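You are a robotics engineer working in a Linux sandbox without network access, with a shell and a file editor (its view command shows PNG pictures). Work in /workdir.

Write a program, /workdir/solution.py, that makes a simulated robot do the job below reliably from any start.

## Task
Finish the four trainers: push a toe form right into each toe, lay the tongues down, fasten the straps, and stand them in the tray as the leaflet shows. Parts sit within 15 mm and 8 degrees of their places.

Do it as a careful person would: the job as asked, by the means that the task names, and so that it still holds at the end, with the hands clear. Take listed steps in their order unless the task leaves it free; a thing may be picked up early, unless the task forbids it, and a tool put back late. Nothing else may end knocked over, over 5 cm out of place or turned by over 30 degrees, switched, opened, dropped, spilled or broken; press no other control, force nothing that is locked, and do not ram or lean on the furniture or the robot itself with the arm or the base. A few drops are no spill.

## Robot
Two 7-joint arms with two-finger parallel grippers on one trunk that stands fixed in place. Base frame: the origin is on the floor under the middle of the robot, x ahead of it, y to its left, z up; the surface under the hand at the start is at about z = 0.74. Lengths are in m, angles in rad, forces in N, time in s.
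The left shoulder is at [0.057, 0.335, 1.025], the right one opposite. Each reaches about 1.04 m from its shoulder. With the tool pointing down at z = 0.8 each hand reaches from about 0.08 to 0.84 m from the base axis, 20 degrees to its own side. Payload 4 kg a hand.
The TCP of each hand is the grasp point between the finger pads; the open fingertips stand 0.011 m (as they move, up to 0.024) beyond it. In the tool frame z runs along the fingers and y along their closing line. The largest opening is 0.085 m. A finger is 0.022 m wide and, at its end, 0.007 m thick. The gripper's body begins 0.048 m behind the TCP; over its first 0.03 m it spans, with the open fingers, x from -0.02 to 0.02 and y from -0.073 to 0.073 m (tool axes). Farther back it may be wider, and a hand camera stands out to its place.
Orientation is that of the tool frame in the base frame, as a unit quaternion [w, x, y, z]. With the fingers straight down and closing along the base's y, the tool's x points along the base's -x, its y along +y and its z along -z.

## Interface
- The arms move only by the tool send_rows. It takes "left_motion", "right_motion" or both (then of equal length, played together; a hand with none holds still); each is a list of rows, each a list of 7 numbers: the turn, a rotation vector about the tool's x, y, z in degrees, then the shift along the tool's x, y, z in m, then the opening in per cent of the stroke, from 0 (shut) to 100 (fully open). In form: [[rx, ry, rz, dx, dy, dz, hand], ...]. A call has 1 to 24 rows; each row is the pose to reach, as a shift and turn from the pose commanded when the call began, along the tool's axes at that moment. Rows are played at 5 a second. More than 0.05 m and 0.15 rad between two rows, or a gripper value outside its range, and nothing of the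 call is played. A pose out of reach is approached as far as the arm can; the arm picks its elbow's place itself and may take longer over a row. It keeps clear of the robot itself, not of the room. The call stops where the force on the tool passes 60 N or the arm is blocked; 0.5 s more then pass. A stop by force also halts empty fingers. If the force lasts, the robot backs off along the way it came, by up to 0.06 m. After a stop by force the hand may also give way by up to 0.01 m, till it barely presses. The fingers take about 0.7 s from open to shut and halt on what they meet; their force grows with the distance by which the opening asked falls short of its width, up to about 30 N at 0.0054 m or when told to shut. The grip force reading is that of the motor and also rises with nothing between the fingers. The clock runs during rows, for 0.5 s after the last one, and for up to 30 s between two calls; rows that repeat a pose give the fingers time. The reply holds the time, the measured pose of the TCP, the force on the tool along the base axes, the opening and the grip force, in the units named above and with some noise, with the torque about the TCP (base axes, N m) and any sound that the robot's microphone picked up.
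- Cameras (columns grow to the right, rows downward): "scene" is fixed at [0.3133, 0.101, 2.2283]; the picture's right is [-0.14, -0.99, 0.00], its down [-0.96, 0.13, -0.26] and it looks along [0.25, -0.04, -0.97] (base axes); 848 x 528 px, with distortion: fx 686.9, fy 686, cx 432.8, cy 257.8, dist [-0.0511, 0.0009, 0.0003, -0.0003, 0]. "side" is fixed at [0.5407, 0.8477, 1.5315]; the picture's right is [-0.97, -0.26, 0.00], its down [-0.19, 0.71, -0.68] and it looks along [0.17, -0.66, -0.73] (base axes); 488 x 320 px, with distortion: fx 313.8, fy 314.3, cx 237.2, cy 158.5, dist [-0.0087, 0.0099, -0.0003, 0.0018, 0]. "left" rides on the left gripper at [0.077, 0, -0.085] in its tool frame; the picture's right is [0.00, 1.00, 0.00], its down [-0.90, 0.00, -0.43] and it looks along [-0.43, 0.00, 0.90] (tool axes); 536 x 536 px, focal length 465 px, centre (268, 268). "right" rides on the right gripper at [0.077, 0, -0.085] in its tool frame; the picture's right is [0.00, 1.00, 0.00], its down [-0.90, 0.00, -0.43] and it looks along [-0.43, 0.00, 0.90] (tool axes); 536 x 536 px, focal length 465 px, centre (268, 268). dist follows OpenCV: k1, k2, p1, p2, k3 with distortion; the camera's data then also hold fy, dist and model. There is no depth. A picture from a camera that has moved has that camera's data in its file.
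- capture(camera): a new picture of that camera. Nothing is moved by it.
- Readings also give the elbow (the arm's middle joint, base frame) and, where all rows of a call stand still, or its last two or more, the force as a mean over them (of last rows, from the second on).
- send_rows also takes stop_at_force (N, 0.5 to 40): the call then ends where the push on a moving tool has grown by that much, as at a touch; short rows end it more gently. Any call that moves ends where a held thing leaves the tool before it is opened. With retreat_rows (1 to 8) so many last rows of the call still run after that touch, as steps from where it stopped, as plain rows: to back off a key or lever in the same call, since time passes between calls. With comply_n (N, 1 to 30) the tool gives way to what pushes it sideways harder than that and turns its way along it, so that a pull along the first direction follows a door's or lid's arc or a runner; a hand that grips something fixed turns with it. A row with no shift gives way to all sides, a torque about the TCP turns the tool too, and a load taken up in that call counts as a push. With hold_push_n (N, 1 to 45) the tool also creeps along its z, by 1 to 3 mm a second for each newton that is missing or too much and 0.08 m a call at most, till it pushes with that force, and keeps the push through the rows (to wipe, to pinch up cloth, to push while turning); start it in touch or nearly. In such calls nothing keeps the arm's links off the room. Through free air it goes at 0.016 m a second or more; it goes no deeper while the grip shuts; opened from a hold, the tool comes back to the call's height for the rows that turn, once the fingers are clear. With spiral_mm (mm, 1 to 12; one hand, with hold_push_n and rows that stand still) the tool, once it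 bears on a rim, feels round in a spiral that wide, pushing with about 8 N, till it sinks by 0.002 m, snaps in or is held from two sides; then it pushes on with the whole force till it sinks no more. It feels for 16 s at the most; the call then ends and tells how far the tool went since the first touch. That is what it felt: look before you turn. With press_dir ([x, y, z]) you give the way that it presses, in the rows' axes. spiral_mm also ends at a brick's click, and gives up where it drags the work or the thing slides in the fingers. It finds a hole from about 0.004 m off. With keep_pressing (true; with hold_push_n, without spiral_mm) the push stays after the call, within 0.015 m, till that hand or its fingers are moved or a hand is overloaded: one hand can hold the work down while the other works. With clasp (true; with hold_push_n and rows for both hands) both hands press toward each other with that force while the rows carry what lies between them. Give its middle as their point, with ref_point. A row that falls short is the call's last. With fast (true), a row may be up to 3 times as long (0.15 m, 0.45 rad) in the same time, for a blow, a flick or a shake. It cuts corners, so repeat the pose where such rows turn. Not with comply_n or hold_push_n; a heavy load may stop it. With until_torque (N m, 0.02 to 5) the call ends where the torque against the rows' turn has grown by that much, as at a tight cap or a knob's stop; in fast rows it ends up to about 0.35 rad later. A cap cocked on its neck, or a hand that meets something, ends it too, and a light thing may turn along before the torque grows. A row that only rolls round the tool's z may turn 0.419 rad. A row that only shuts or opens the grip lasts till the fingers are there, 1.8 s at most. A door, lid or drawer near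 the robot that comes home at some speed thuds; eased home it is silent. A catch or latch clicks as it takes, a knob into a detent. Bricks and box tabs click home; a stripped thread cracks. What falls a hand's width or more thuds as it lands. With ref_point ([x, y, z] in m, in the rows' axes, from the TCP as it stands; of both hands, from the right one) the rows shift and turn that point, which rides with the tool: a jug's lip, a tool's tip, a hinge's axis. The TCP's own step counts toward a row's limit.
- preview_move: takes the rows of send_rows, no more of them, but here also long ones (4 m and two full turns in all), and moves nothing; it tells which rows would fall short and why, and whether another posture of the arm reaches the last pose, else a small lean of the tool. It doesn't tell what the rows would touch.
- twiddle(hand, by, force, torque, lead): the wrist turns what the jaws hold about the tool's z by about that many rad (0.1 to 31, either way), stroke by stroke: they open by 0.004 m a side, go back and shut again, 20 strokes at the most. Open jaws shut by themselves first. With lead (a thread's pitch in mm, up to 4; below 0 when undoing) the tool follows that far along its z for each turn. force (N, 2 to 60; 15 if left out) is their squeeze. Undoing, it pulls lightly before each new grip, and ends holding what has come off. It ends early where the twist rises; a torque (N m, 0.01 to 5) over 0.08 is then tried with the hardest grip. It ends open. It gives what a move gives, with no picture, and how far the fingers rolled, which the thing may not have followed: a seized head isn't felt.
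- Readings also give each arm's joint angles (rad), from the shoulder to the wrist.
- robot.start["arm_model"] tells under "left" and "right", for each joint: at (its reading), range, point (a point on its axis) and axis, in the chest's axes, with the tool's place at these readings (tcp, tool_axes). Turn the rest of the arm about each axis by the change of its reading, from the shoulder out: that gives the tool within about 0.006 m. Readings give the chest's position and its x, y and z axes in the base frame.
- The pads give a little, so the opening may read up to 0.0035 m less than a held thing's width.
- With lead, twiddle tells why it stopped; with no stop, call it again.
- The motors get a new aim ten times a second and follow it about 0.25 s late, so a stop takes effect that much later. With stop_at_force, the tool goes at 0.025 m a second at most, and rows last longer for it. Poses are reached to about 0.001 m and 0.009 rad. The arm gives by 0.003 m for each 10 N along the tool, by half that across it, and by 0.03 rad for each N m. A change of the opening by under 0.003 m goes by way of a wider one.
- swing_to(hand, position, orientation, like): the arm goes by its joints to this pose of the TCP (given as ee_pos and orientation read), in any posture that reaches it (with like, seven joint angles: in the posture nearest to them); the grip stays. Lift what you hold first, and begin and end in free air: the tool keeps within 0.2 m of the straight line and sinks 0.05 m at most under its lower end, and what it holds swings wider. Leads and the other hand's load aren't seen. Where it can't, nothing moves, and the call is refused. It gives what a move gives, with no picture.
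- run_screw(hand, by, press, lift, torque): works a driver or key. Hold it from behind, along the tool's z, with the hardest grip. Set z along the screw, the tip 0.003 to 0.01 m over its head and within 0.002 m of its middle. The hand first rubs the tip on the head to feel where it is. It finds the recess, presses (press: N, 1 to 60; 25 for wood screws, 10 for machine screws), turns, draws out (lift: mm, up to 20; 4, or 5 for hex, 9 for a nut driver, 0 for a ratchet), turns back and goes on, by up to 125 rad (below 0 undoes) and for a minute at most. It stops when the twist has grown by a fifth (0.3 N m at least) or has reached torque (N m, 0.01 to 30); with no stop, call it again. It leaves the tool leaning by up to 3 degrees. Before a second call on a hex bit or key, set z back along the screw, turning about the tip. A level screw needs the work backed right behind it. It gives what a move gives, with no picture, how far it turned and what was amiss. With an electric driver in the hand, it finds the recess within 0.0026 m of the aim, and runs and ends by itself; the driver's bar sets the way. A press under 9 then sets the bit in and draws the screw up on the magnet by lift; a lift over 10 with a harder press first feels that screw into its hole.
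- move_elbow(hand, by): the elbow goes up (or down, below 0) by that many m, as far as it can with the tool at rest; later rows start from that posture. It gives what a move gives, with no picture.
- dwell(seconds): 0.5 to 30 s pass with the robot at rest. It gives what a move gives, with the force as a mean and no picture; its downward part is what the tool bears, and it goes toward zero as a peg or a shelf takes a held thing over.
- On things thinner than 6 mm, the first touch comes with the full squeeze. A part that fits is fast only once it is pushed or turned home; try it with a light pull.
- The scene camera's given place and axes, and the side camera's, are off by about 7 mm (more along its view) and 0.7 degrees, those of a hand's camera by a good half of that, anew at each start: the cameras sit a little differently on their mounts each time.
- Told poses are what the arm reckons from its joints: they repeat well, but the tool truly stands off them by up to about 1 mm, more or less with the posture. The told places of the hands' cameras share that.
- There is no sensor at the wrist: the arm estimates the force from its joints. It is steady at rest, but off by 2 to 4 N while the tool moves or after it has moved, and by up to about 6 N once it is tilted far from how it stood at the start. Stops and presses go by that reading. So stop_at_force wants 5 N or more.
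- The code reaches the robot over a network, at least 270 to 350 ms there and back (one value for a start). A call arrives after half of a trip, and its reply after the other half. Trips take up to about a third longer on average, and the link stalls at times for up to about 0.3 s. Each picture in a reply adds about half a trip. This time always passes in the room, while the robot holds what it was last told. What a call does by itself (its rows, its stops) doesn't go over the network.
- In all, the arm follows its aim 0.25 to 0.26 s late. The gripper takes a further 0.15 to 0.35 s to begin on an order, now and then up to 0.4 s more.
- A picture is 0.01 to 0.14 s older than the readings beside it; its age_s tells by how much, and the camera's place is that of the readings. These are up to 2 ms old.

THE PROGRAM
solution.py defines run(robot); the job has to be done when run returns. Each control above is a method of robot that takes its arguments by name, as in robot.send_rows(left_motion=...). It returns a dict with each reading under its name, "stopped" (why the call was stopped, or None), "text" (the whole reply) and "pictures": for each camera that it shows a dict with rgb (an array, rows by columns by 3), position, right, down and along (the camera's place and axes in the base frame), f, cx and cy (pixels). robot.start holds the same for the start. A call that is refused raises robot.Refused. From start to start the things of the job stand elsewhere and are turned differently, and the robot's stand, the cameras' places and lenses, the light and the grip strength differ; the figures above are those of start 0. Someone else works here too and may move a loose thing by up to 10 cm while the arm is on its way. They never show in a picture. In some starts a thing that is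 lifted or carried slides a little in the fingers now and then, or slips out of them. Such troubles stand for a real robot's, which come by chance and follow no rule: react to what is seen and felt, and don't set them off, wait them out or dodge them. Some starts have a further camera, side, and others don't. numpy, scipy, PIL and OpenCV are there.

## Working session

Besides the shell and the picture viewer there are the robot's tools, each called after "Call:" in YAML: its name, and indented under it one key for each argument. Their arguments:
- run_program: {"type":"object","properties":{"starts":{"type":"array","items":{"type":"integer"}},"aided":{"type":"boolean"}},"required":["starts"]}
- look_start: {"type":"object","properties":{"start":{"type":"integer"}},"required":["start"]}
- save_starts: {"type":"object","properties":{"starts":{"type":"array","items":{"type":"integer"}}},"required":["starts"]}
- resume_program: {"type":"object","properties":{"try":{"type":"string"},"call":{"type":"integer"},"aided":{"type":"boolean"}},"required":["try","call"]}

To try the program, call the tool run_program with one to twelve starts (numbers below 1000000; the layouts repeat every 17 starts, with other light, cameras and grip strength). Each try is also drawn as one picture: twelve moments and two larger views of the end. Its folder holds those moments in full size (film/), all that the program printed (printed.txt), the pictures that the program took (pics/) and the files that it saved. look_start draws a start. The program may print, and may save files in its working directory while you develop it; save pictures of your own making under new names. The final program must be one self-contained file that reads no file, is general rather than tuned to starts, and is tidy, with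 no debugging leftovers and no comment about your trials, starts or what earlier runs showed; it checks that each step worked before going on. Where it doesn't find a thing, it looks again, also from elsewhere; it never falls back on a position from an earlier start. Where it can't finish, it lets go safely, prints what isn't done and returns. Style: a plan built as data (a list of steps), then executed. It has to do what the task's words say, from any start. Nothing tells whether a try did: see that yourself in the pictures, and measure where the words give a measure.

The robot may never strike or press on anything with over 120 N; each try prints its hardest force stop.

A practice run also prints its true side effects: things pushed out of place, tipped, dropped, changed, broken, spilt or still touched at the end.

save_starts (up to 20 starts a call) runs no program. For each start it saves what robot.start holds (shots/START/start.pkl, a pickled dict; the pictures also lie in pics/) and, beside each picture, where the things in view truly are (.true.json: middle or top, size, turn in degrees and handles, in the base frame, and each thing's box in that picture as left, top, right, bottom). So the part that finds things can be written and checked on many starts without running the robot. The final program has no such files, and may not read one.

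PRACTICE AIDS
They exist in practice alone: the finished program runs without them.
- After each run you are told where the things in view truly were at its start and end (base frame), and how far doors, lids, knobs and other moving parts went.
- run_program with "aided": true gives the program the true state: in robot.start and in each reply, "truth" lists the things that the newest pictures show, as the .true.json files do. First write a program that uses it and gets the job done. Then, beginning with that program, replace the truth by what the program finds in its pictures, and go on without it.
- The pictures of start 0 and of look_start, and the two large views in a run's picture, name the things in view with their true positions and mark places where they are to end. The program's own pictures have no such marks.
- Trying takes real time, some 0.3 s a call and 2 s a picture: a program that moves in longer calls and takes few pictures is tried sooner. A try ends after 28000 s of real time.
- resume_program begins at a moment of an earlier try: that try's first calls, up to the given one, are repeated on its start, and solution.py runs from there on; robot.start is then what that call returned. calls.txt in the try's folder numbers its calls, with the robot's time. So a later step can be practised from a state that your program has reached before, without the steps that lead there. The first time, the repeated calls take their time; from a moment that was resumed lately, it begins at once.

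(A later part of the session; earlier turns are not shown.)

View /workdir/v/m0.png

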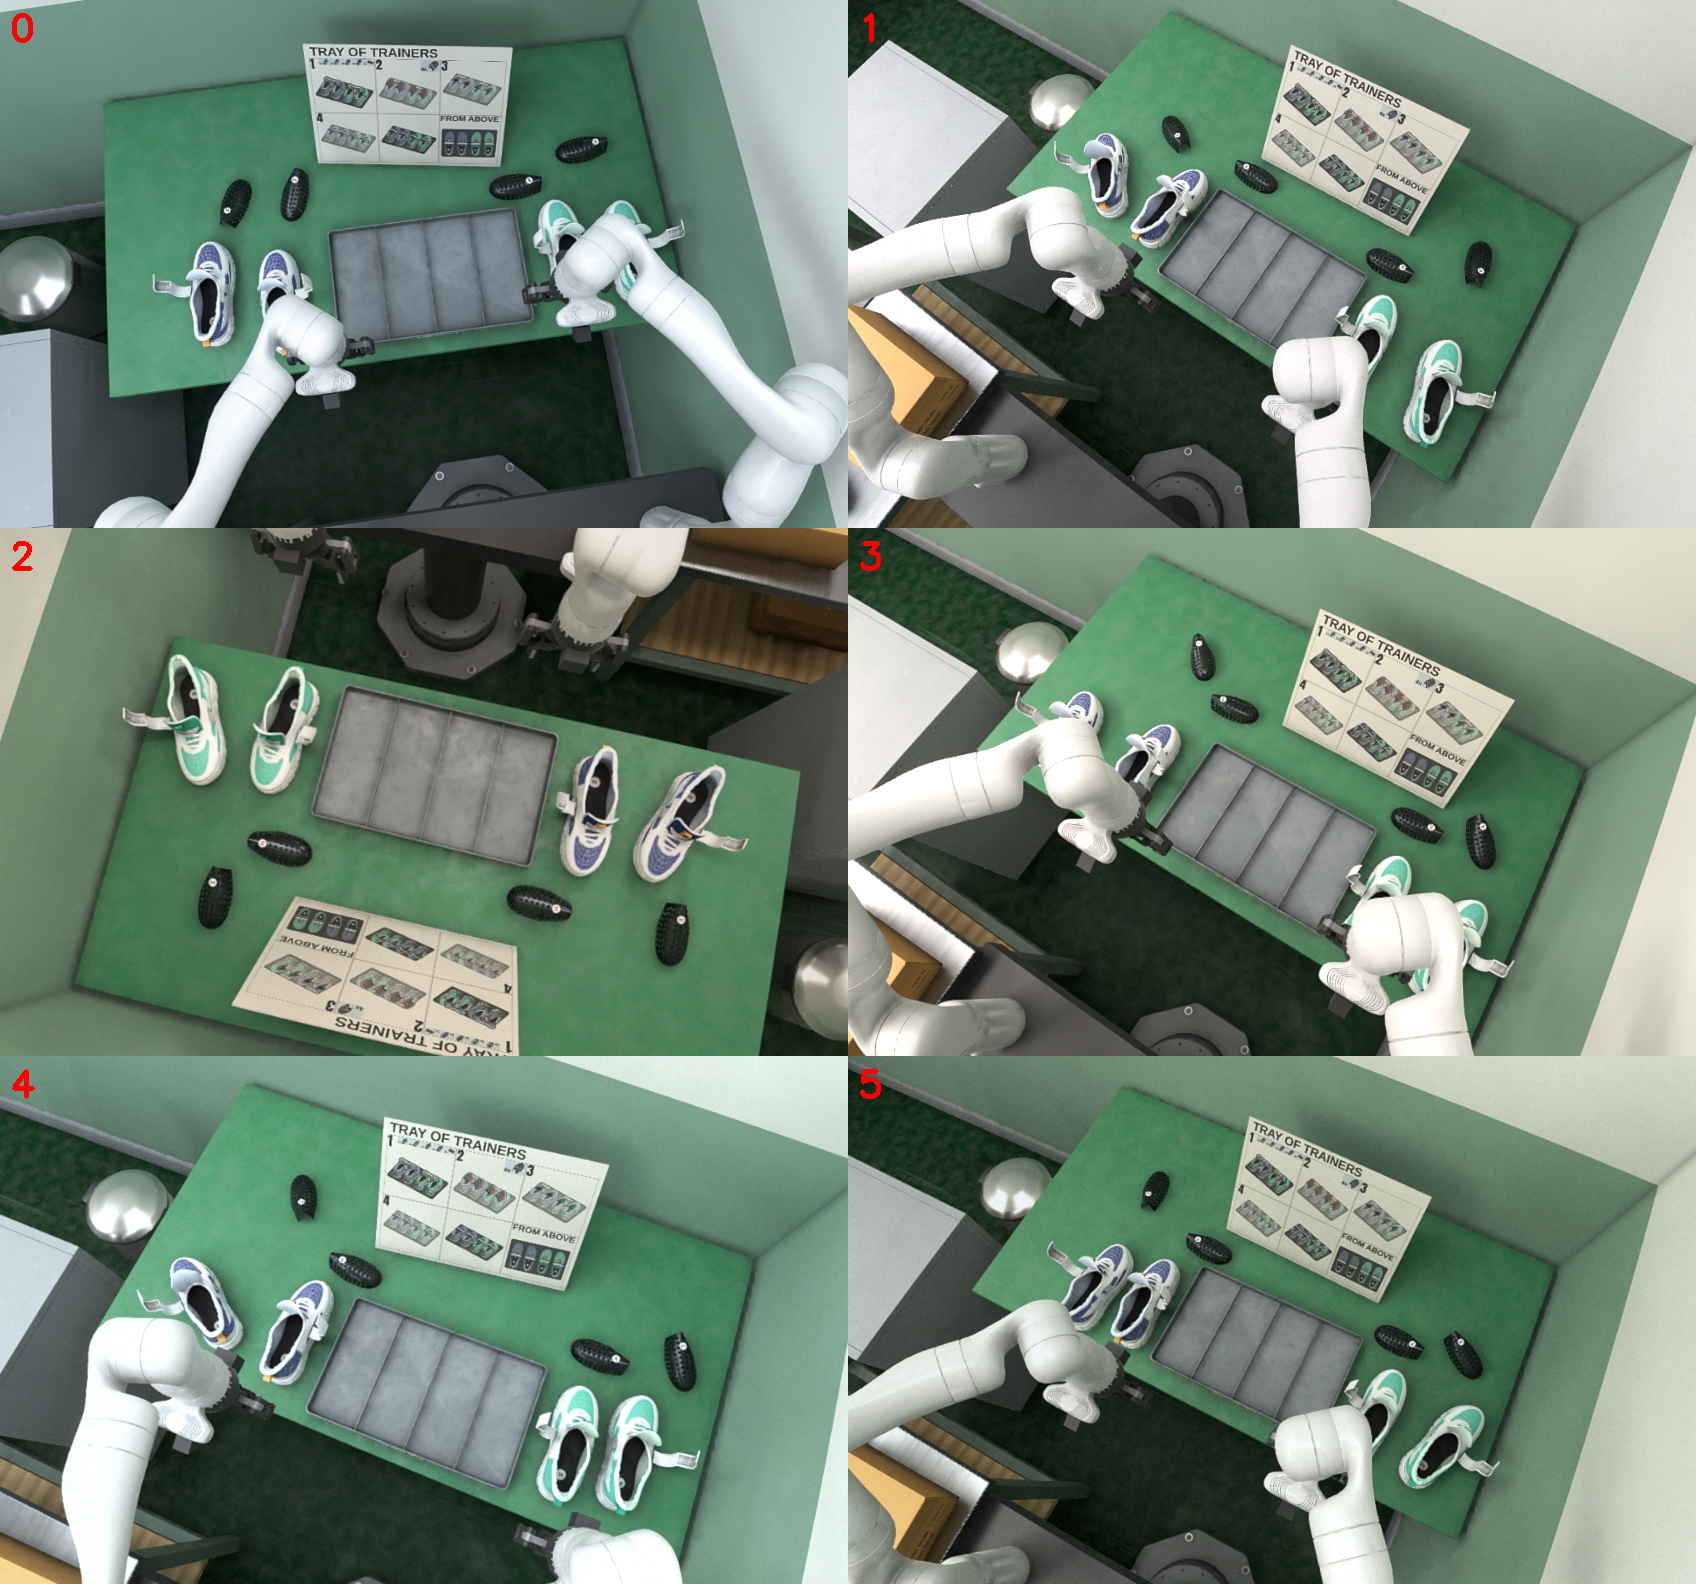

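View /workdir/v/m1.png

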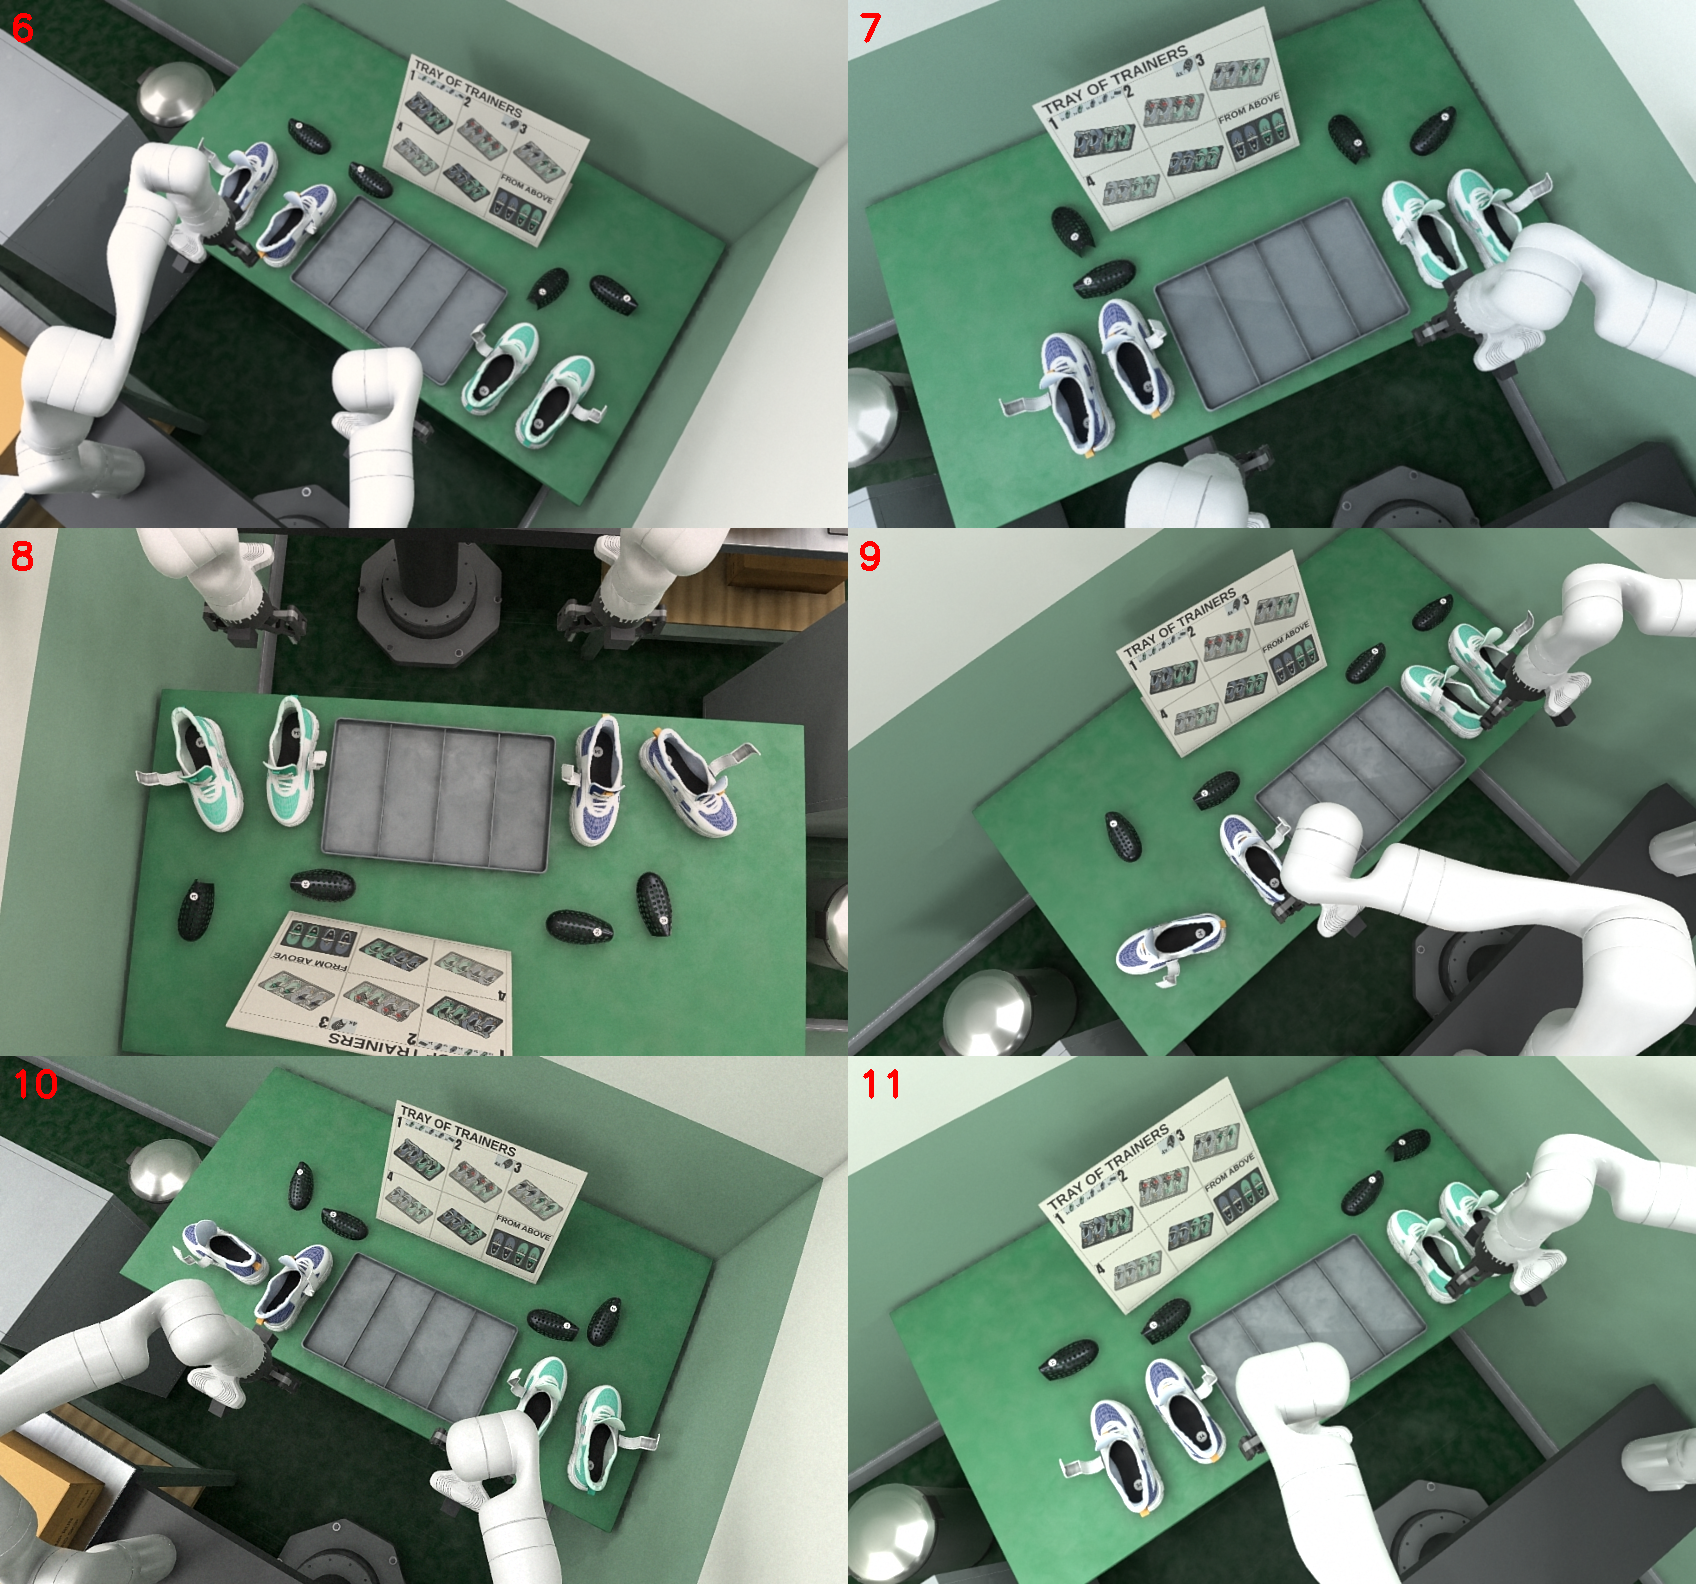

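View /workdir/v/m2.png

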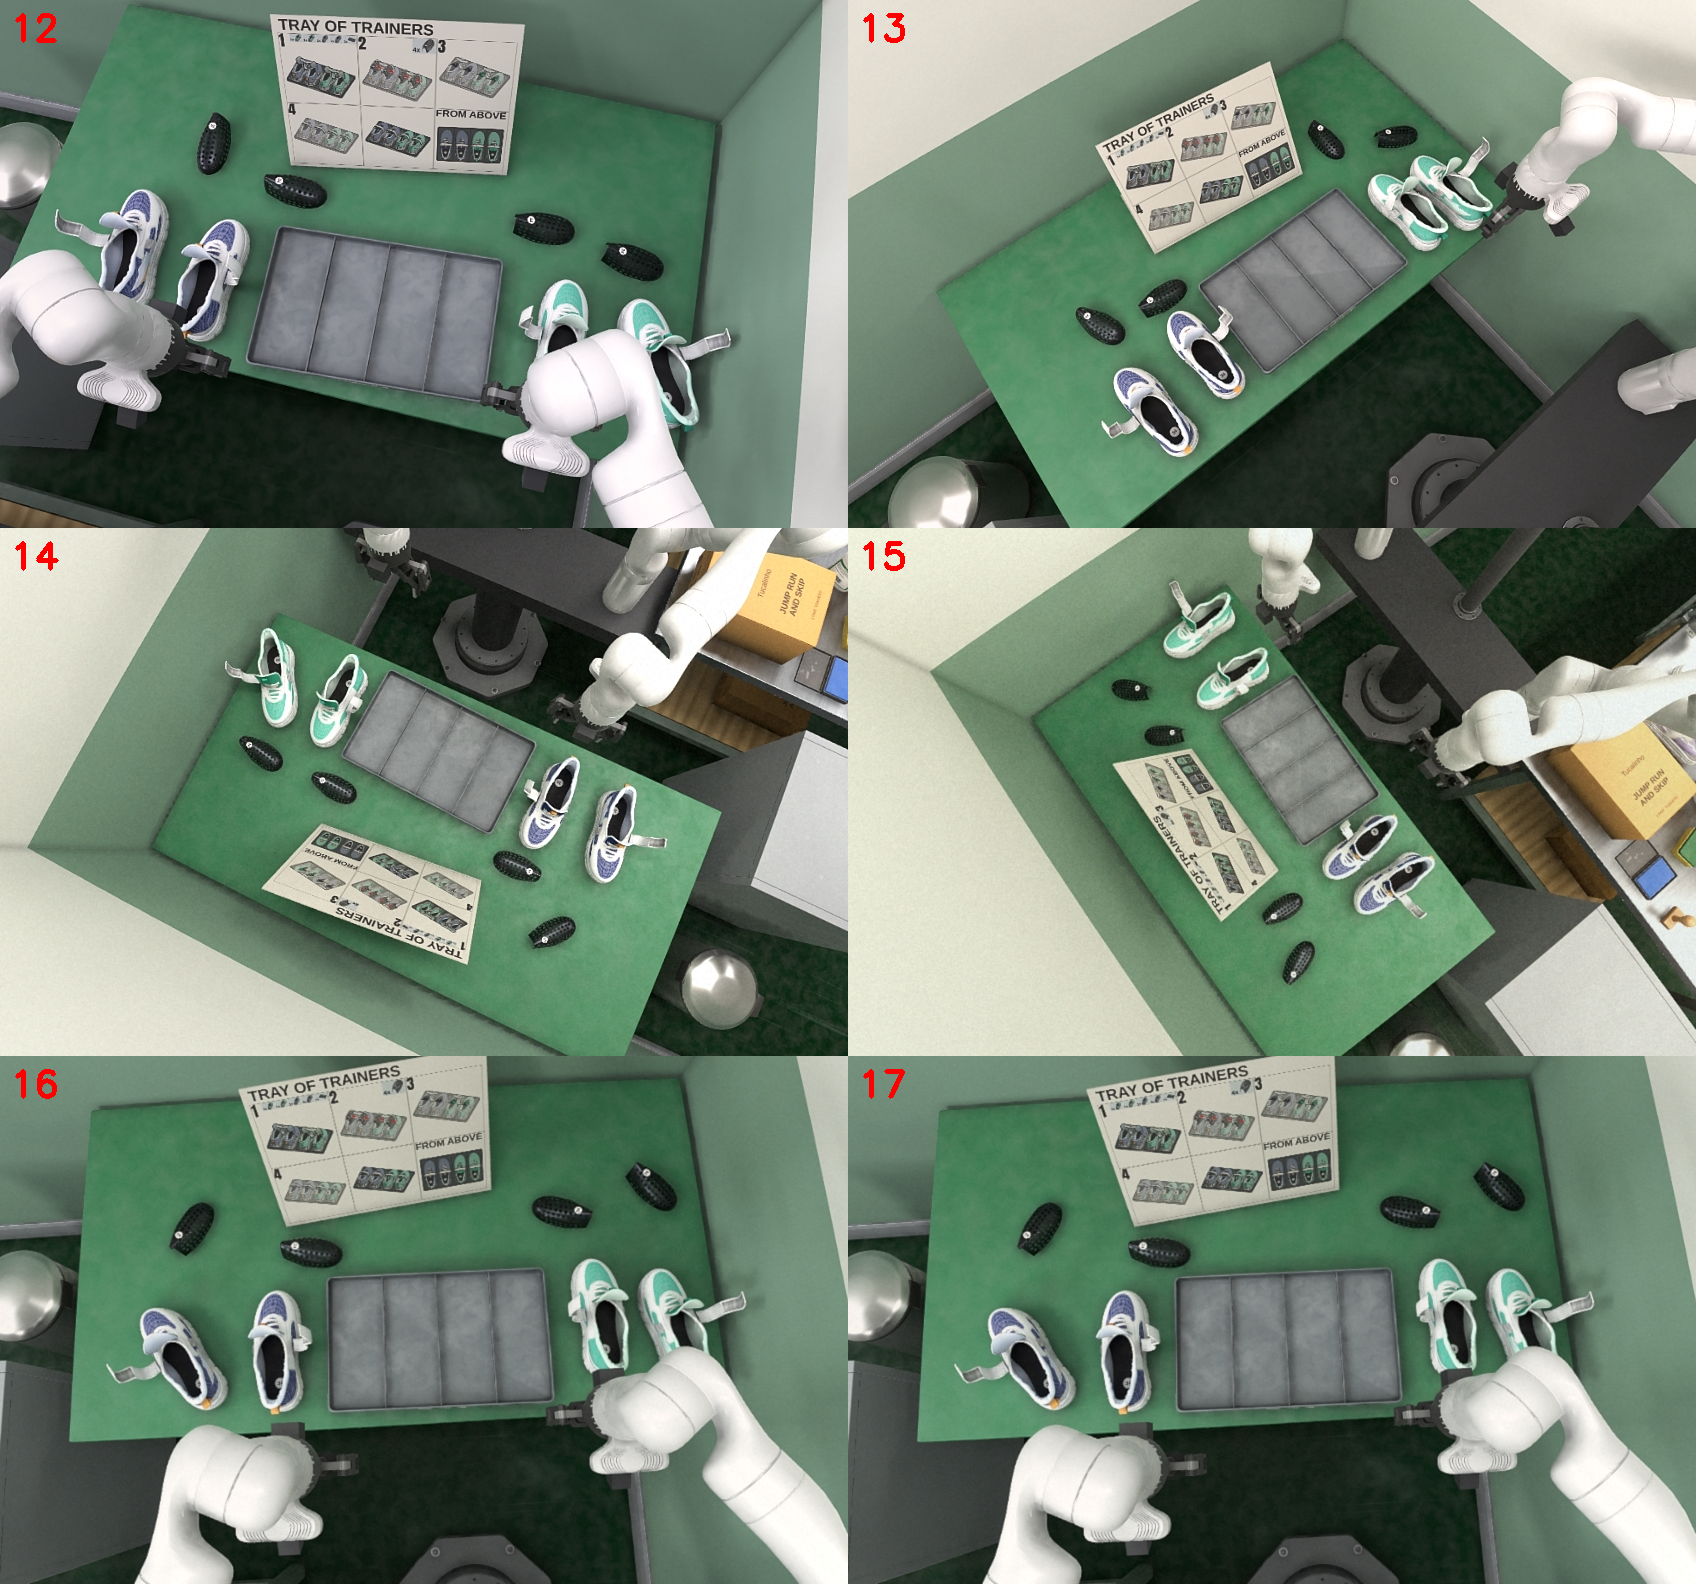

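```bash
mkdir -p /workdir/dev && cd /workdir/dev && cat > lib0.py <<'EOF'
import math, pickle, json
import numpy as np
import cv2
from scipy.spatial.transform import Rotation as Rot

DOWN = np.diag([-1.0, 1.0, -1.0])
CAM_P = np.array([0.077, 0, -0.085])
def rx(d): return Rot.from_euler('x', d, degrees=True).as_matrix()
def ry(d): return Rot.from_euler('y', d, degrees=True).as_matrix()
def rz(d): return Rot.from_euler('z', d, degrees=True).as_matrix()
def q2R(q): return Rot.from_quat([q[1], q[2], q[3], q[0]]).as_matrix()
def R2q(R):
    q = Rot.from_matrix(R).as_quat(); return [float(q[3]), float(q[0]), float(q[1]), float(q[2])]
def V(*a): return np.array(a, float)
def tool(yaw=0, pitch=0, roll=0):
    """pitch>0: fingers lean forward (along heading); roll>0: fingers lean to the left"""
    return rz(yaw) @ rx(roll) @ ry(-pitch) @ DOWN
def view_pose(target, dist, yaw, elev):
    """camera looks at target from dist along heading yaw, elev deg below horizontal"""
    R = tool(yaw, 90 - elev - 25.5)
    along = R @ V(-0.431, 0, 0.902)
    return np.asarray(target) - dist * along - R @ CAM_P, R

class Kin:
    def __init__(s, start, hand):
        m = start['arm_model'][hand]
        s.at = np.array(m['at']); s.rng = np.array(m['range'])
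        C = np.array(start['chest axes']).T; c = np.array(start['chest position'])
        s.pt = np.array(m['point']) @ C.T + c
        s.ax = np.array(m['axis']) @ C.T
        s.ax /= np.linalg.norm(s.ax, axis=1)[:, None]
        s.tcp = C @ np.array(m['tcp']) + c
        s.R = C @ np.array(m['tool_axes']).T
    def fk(s, q):
        R = np.eye(3); t = np.zeros(3); P = []; A = []
        Rs = Rot.from_rotvec(s.ax * (np.asarray(q) - s.at)[:, None]).as_matrix()
        for i in range(7):
            P.append(R @ s.pt[i] + t); A.append(R @ s.ax[i])
            t = t + R @ (s.pt[i] - Rs[i] @ s.pt[i]); R = R @ Rs[i]
        return R @ s.tcp + t, R @ s.R, np.array(P), np.array(A)
    def ik(s, p, R, q0, n=100):
        q = np.array(q0, float)
        for _ in range(n):
            pp, RR, P, A = s.fk(q)
            e = np.r_[p - pp, 0.3 * Rot.from_matrix(R @ RR.T).as_rotvec()]
            if np.linalg.norm(e) < 2e-4: break
            J = np.vstack([np.cross(A, pp - P).T, 0.3 * A.T])
            dq = J.T @ np.linalg.solve(J @ J.T + 1e-4 * np.eye(6), e)
            q = np.clip(q + dq * min(1, 0.2 / np.abs(dq).max()), s.rng[:, 0], s.rng[:, 1])
        return q, np.linalg.norm(e)

class Dev:
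    def __init__(s, robot):
        s.r = robot; s.last = robot.start; s.n = 0; s.cmd = {}; s.grip = {}
        s.log = []
        for h in ('left', 'right'):
            s.cmd[h] = s.pose(h)
            s.grip[h] = 0 if s.last[h + '_gripper_force'] > 5 else min(100, s.last[h + '_finger_gap'] / 0.085 * 100)
        s.truth = {}
        s.note(robot.start)
    def note(s, rep):
        if rep.get('truth'):
            s.things = rep['truth']['things'] if isinstance(rep['truth'], dict) and 'things' in rep['truth'] else rep['truth']
            for t in s.things:
                if isinstance(t, dict): s.truth[t['name']] = t
    def pose(s, h): return np.array(s.last[h + '_ee_pos']), q2R(s.last[h + '_orientation'])
    def force(s, h): return np.array(s.last[h + '_contact_force'])
    def show(s, h, tag=''):
        p, R = s.pose(h); L = s.last
        print(f"{tag} t={L['t']:.1f} {h} p={np.round(p,4)} err={np.round((p-s.cmd[h][0])*1000,1)} rerr={np.degrees(Rot.from_matrix(R@s.cmd[h][1].T).magnitude()):.1f} F={L[h+'_contact_force']} gap={L[h+'_finger_gap']} g={L[h+'_gripper_force']} stop={L['stopped']}", [l for l in L['text'].split('\n') if 'sound' in l or 'heard' in l])
    def path(s, h, wps, step=0.04, turn=7.5, hold=0, **kw):
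        """wps: list of (p, R, grip)"""
        p0, R0 = s.cmd[h]; g0 = s.grip[h]; poses = []
        for p, R, g in wps:
            p = p0 if p is None else np.asarray(p, float); R = R0 if R is None else R; g = g0 if g is None else g
            rv = Rot.from_matrix(R0.T @ R).as_rotvec()
            n = max(1, math.ceil(np.linalg.norm(p - p0) / step), math.ceil(np.degrees(np.linalg.norm(rv)) / turn))
            for i in range(1, n + 1):
                poses.append((p0 + (p - p0) * i / n, R0 @ Rot.from_rotvec(rv * i / n).as_matrix(), g))
            p0, R0, g0 = p, R, g
        poses += [poses[-1]] * hold
        for k in range(0, len(poses), 24):
            pc, Rc = s.cmd[h]; ch = poses[k:k + 24]
            rows = [[*map(float, Rot.from_matrix(Rc.T @ R).as_rotvec(degrees=True)), *map(float, Rc.T @ (p - pc)), float(g)] for p, R, g in ch]
            s.last = s.r.send_rows(**{h + '_motion': rows}, **kw); s.note(s.last)
            s.grip[h] = ch[-1][2]
            if s.last['stopped']:
                s.cmd[h] = s.pose(h); break
            s.cmd[h] = ch[-1][:2]
        return s.last
    def go(s, h, p=None, R=None, g=None, **kw): return s.path(h, [(p, R, g)], **kw)
    def snap(s, cam, tag=''):
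        rep = s.r.capture(camera=cam); s.note(rep)
        pickle.dump(rep, open(f'snap_{s.n:03d}_{tag or cam}.pkl', 'wb')); s.n += 1
        return rep['pictures'][cam]
EOF
cat > e1.py <<'EOF'

def run(robot):
    d = Dev(robot)
    print(type(robot.start['truth']), [k for k in robot.start])
    print([a for a in dir(robot) if not a.startswith('_')])
    p, R = view_pose(V(1.03, 0.07, 0.85), 0.42, -5, 40)
    d.go('right', V(0.4, -0.25, 1.05))
    print(d.last['text']); print(d.last.keys()); print(d.last['pictures'].keys())
    d.go('left', p, R); d.show('left'); d.snap('left', 'leaf')
    for y in (0.19, 0.07, -0.05):
        for x, z in ((1.06, 0.90), (1.0, 0.83)):
            p, R = view_pose(V(x, y, z), 0.24, -8, 40)
            d.go('left', p, R); d.show('left'); d.snap('left', 'leaf')
    d.snap('scene'); d.snap('side')
    p, R = view_pose(V(0.6, 0.07, 0.75), 0.4, 0, 50)
    d.go('left', V(0.7, 0.1, 1.05), tool())
    d.go('left', p, R); d.show('left'); d.snap('left', 'tray')
EOF
cat lib0.py e1.py > ../solution.py
cat > geo.py <<'EOF'
import numpy as np, cv2, pickle
def ray(c,u,v):
    K=np.array([[c['f'],0,c['cx']],[0,c.get('fy',c['f']),c['cy']],[0,0,1]])
    xy=cv2.undistortPoints(np.array([[[u,v]]],float),K,np.array(c.get('dist',[0,0,0,0,0]),float))[0,0]
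    d=xy[0]*np.array(c['right'])+xy[1]*np.array(c['down'])+np.array(c['along'])
    return np.array(c['position']),d/np.linalg.norm(d)
def onz(c,u,v,z):
    o,d=ray(c,u,v); return o+d*(z-o[2])/d[2]
def tri(obs):
    A=np.zeros((3,3));b=np.zeros(3)
    for c,u,v in obs:
        o,d=ray(c,u,v);M=np.eye(3)-np.outer(d,d);A+=M;b+=M@o
    return np.linalg.solve(A,b)
def proj(c,P):
    P=np.asarray(P,float)-np.array(c['position'])
    z=P@np.array(c['along']);x=P@np.array(c['right'])/z;y=P@np.array(c['down'])/z
    if 'dist' in c:
        k1,k2,p1,p2,k3=c['dist'];r2=x*x+y*y;f=1+k1*r2+k2*r2**2+k3*r2**3
        x,y=x*f+2*p1*x*y+p2*(r2+2*x*x),y*f+p1*(r2+2*y*y)+2*p2*x*y
    return np.stack([c['f']*x+c['cx'],c.get('fy',c['f'])*y+c['cy']],-1)
EOF
python3 -c "
from geo import *
d=pickle.load(open('../shots/0/start.pkl','rb'))['pictures']
s=d['scene'];sd=d['side']
for u,v in [(318,164),(501,166),(104,102),(624,37),(678,275),(110,397)]: print(onz(s,u,v,0.74))
for u,v in [(604,335),(630,475)]: print('floor',onz(s,u,v,0.0))
print(tri([(s,303,43),(sd,100,113)]),tri([(s,512,47),(sd,168,39)]))
"
```

```text
[0.96724167 0.27920393 0.74      ]
[ 0.90257766 -0.1424555   0.74      ]
[1.20415111 0.78010885 0.74      ]
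[ 1.20087638 -0.50276525  0.74      ]
[ 0.58917547 -0.49322327  0.74      ]
[0.49483231 0.77752167 0.74      ]
floor [ 0.563119   -0.49994766  0.        ]
floor [ 0.11853726 -0.49372135  0.        ]
[1.13195351 0.25413429 0.95512772] [ 1.07417534 -0.17056208  0.9746314 ]
```

Call:
run_program:
  starts: [0]
  aided: true

```text
start 0: the program ran to its end; ended at 28 s after 20 calls; force stops 0; side effects: none; picture: runs/002_start0/film.png
truly, at the start (base frame, m): pair tray middle [0.652, 0.069, 0.752], turned -90.0 degrees; blue left trainer middle [0.635, 0.392, 0.793], turned -86.0 degrees; toe form middle [0.886, 0.482, 0.76], turned -112.0 degrees; blue right trainer middle [0.674, 0.538, 0.793], turned -93.0 degrees; toe form middle [0.879, 0.346, 0.76], turned 72.0 degrees; green left trainer middle [0.643, -0.373, 0.793], turned -89.0 degrees; toe form middle [0.835, -0.153, 0.76], turned -2.0 degrees; green right trainer middle [0.665, -0.233, 0.793], turned -90.0 degrees; toe form middle [0.904, -0.32, 0.76], turned 4.0 degrees; green right strap end middle [0.668, -0.156, 0.88], turned to 68.8 degrees (shut 0.0, open 70.0); blue left strap end middle [0.643, 0.315, 0.88], turned to 68.8 degrees (shut 0.0, open 70.0); green right inner collar middle [0.63, -0.205, 0.812], turned to -0.0 degrees (shut 0.0, open 28.0); blue left inner collar middle [0.602, 0.362, 0.812], turned to -0.0 degrees (shut 0.0, open 28.0); green right strap middle [0.668, -0.174, 0.824], turned to 86.0 degrees (shut 0.0, open 88.0); blue left strap middle [0.641, 0.332, 0.824], turned to 86.0 degrees (shut 0.0, open 88.0); green right tongue middle [0.689, -0.234, 0.845], turned to 60.0 degrees (shut 0.0, open 75.0)
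truly, at the end (base frame, m): pair tray middle [0.652, 0.069, 0.752], turned -90.0 degrees; blue left trainer middle [0.635, 0.392, 0.793], turned -86.0 degrees; toe form middle [0.886, 0.482, 0.76], turned -112.0 degrees; blue right trainer middle [0.674, 0.538, 0.793], turned -93.0 degrees; toe form middle [0.879, 0.346, 0.76], turned 72.0 degrees; green left trainer middle [0.643, -0.373, 0.793], turned -89.0 degrees; toe form middle [0.835, -0.153, 0.76], turned -2.0 degrees; green right trainer middle [0.665, -0.233, 0.793], turned -90.0 degrees; toe form middle [0.904, -0.32, 0.76], turned 4.0 degrees; green left outer collar middle [0.608, -0.344, 0.812], turned to -0.0 degrees (shut 0.0, open 28.0); green right outer collar middle [0.63, -0.262, 0.812], turned to -0.0 degrees (shut 0.0, open 28.0); green right strap end middle [0.668, -0.156, 0.88], turned to 68.8 degrees (shut 0.0, open 70.0); green right inner collar middle [0.63, -0.205, 0.812], turned to -0.0 degrees (shut 0.0, open 28.0); green left inner collar middle [0.609, -0.401, 0.812], turned to -0.0 degrees (shut 0.0, open 28.0); green right tongue middle [0.689, -0.234, 0.845], turned to 60.0 degrees (shut 0.0, open 75.0); green left tongue middle [0.667, -0.371, 0.845], turned to 60.0 degrees (shut 0.0, open 75.0)
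truly, parts that move: green right strap end turns from 0 (shut) to 70 (open) degrees: 68.8 at the start, 68.8 to 68.8 on the way, 68.8 at the end; blue left strap end turns from 0 (shut) to 70 (open) degrees: 68.8 at the start, 68.8 to 68.8 on the way, 68.8 at the end; green right inner collar turns from 0 (shut) to 28 (open) degrees: -0 at the start, -0 to -0 on the way, -0 at the end; blue left inner collar turns from 0 (shut) to 28 (open) degrees: -0 at the start, -0 to -0 on the way, -0 at the end; green right strap turns from 0 (shut) to 88 (open) degrees: 86 at the start, 86 to 86 on the way, 86 at the end; blue left strap turns from 0 (shut) to 88 (open) degrees: 86 at the start, 86 to 86 on the way, 86 at the end; green right tongue turns from 0 (shut) to 75 (open) degrees: 60 at the start, 60 to 60 on the way, 60 at the end; blue left tongue turns from 0 (shut) to 75 (open) degrees: 60 at the start, 60 to 60 on the way, 60 at the end
gles', 'left_elbow', 'right_ee_pos', 'right_orientation', 'right_contact_force', 'right_torque', 'right_finger_gap', 'right_gripper_force', 'right_joint angles', 'right_elbow', 'chest position', 'chest axes', 'truth', 'pictures', 'arm_model']
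['Refused', 'start']
t: 1.5
left_ee_pos: [0.476, 0.2609, 1.0075]
left_orientation: [0.0, 0.0, 1.0, -0.001]
left_contact_force: [0.5, 0.1, 1.0]
left_torque: [-0.05, 0.05, -0.08]
left_finger_gap: 0.0851
left_gripper_force: 0.1
left_joint angles: [-0.576, 0.562, -1.18, 1.593, 0.529, 1.346, 2.471]
left_elbow: [0.2388, 0.4571, 1.3839]
right_ee_pos: [0.4, -0.2504, 1.0503]
right_orientation: [0.003, 0.002, 1.0, 0.003]
right_contact_force: [-0.4, 0.4, -1.4]
right_torque: [-0.07, -0.22, -0.02]
right_finger_gap: 0.0851
right_gripper_force: 0.0
right_joint angles: [-0.442, 0.166, -0.775, 1.716, 0.117, 1.302, 2.782]
right_elbow: [0.1161, -0.364, 1.441]
right joints allow a turn about the tool's z of: [5.934, -1.396]
chest position: [-0.0001, -0.0, 1.0249]
chest axes: [[1.0, 0.0, 0.0], [0.0, 1.0, 0.0], [0.0, 0.0, 1.0]]
dict_keys(['stopped', 'text', 't', 'left_ee_pos', 'left_orientation', 'left_contact_force', 'left_torque', 'left_finger_gap', 'left_gripper_force', 'left_joint angles', 'left_elbow', 'right_ee_pos', 'right_orientation', 'right_contact_force', 'right_torque', 'right_finger_gap', 'right_gripper_force', 'right_joint angles', 'right_elbow', "right joints allow a turn about the tool's z of", 'chest position', 'chest axes', 'truth', 'pictures'])
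dict_keys([])
 t=4.9 left p=[0.8035 0.0939 1.0712] err=[-10.8   5.   -3. ] rerr=0.5 F=[0.6, 0.3, 0.5] gap=0.0851 g=0.0 stop=None []
 t=6.5 left p=[0.8116 0.1005 1.0667] err=[-170.6 -100.4   58. ] rerr=2.7 F=[1.4, 0.7, 1.1] gap=0.0851 g=0.2 stop=None []
 t=9.0 left p=[0.752  0.0978 0.9975] err=[-170.2 -103.1   58.8] rerr=2.9 F=[0.5, 0.4, 0.7] gap=0.0851 g=0.1 stop=None []
 t=11.9 left p=[0.7932 0.0222 1.0416] err=[-189.   -58.7   32.9] rerr=2.7 F=[-0.4, 0.9, -0.5] gap=0.0851 g=0.0 stop=None []
 t=15.2 left p=[0.734  0.0178 0.972 ] err=[-188.2  -63.1   33.3] rerr=2.7 F=[0.1, 0.4, 0.7] gap=0.0851 g=0.0 stop=None []
 t=18.2 left p=[ 0.7704 -0.0477  1.0118] err=[-211.8   -8.6    3.1] rerr=2.7 F=[0.8, -0.3, 0.5] gap=0.0851 g=0.1 stop=None []
 t=20.8 left p=[ 0.7118 -0.0504  0.9417] err=[-210.4  -11.3    3. ] rerr=2.9 F=[-0.1, 1.2, 0.2] gap=0.0851 g=0.0 stop=None []
 t=27.2 left p=[0.2218 0.0353 0.9895] err=[-216.8  -34.7   -3.6] rerr=3.0 F=[1.5, 0.0, -0.9] gap=0.0851 g=0.0 stop=None []
```

```bash
cd /workdir && ls runs/002_start0 runs/002_start0/*/; cat runs/002_start0/calls.txt | cut -c1-300 | head -30; head -c 1500 runs/002_start0/printed.txt
cat > dev/mont.py <<'EOF'
import sys, cv2, numpy as np, glob
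def mont(files, out, cols=3, size=None, label=True):
    ims=[]
    for f in files:
        im=cv2.imread(f) if isinstance(f,str) else f.copy()
        if size: im=cv2.resize(im,(size,int(size*im.shape[0]/im.shape[1])),interpolation=cv2.INTER_AREA if size<im.shape[1] else cv2.INTER_CUBIC)
        if label and isinstance(f,str): cv2.putText(im,f.split('/')[-1][:-4],(4,16),0,0.55,(0,0,255),2)
        ims.append(im)
    H=max(i.shape[0] for i in ims);W=max(i.shape[1] for i in ims)
    ims=[np.pad(i,((0,H-i.shape[0]),(0,W-i.shape[1]),(0,0))) for i in ims]
    while len(ims)%cols: ims.append(np.zeros_like(ims[0]))
    cv2.imwrite(out,np.vstack([np.hstack(ims[i:i+cols]) for i in range(0,len(ims),cols)]))
if __name__=='__main__':
    mont(sys.argv[4:],sys.argv[1],int(sys.argv[2]),int(sys.argv[3]) or None)
EOF
python3 dev/mont.py v/a.png 2 800 $(ls runs/002_start0/pics/*left.png | sed -n '2p;4p;6p;8p')
```

```text
runs/002_start0:
calls.txt
film
film.png
pics
printed.txt
snap_000_leaf.pkl
snap_001_leaf.pkl
snap_002_leaf.pkl
snap_003_leaf.pkl
snap_004_leaf.pkl
snap_005_leaf.pkl
snap_006_leaf.pkl
snap_007_scene.pkl
snap_008_side.pkl
snap_009_tray.pkl
solution.py

runs/002_start0/film/:
00_0s.png
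01_5s.png
02_5s.png
03_12s.png
04_12s.png
05_18s.png
06_18s.png
07_22s.png
08_22s.png
09_27s.png
10_27s.png
11_28s.png

runs/002_start0/pics/:
000_left.json
000_left.png
000_right.json
000_right.png
000_scene.json
000_scene.png
000_side.json
000_side.png
003_left.json
003_left.png
006_left.json
006_left.png
008_left.json
008_left.png
011_left.json
011_left.png
013_left.json
013_left.png
016_left.json
016_left.png
018_left.json
018_left.png
019_scene.json
019_scene.png
020_side.json
020_side.png
024_left.json
024_left.png
1 1.5 s send_rows
2 4.9 s send_rows
3 5.2 s capture
4 6.5 s send_rows
5 6.8 s capture
6 9.0 s send_rows
7 9.4 s capture
8 11.9 s send_rows
9 12.3 s capture
10 15.2 s send_rows
11 15.6 s capture
12 18.2 s send_rows
13 18.6 s capture
14 20.8 s send_rows
15 21.2 s capture
16 21.8 s capture
17 22.3 s capture
18 24.9 s send_rows
19 27.2 s send_rows
20 27.6 s capture
<class 'list'> ['stopped', 'text', 't', 'left_ee_pos', 'left_orientation', 'left_contact_force', 'left_torque', 'left_finger_gap', 'left_gripper_force', 'left_joint angles', 'left_elbow', 'right_ee_pos', 'right_orientation', 'right_contact_force', 'right_torque', 'right_finger_gap', 'right_gripper_force', 'right_joint angles', 'right_elbow', 'chest position', 'chest axes', 'truth', 'pictures', 'arm_model']
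['Refused', 'start']
t: 1.5
left_ee_pos: [0.476, 0.2609, 1.0075]
left_orientation: [0.0, 0.0, 1.0, -0.001]
left_contact_force: [0.5, 0.1, 1.0]
left_torque: [-0.05, 0.05, -0.08]
left_finger_gap: 0.0851
left_gripper_force: 0.1
left_joint angles: [-0.576, 0.562, -1.18, 1.593, 0.529, 1.346, 2.471]
left_elbow: [0.2388, 0.4571, 1.3839]
right_ee_pos: [0.4, -0.2504, 1.0503]
right_orientation: [0.003, 0.002, 1.0, 0.003]
right_contact_force: [-0.4, 0.4, -1.4]
right_torque: [-0.07, -0.22, -0.02]
right_finger_gap: 0.0851
right_gripper_force: 0.0
right_joint angles: [-0.442, 0.166, -0.775, 1.716, 0.117, 1.302, 2.782]
right_elbow: [0.1161, -0.364, 1.441]
right joints allow a turn about the tool's z of: [5.934, -1.396]
chest position: [-0.0001, -0.0, 1.0249]
chest axes: [[1.0, 0.0, 0.0], [0.0, 1.0, 0.0], [0.0, 0.0, 1.0]]
dict_keys(['stopped', 'text', 't', 'left_ee_pos', 'left_orientation', 'left_contact_force', 'left_torque', 'left_finger_gap', 'left_gripper_force', 'left_joint angles', 'left_elbow', 'right_ee_pos', 'right_orientation', 'right_contact_force', 'right_torque', 'right_finger
```

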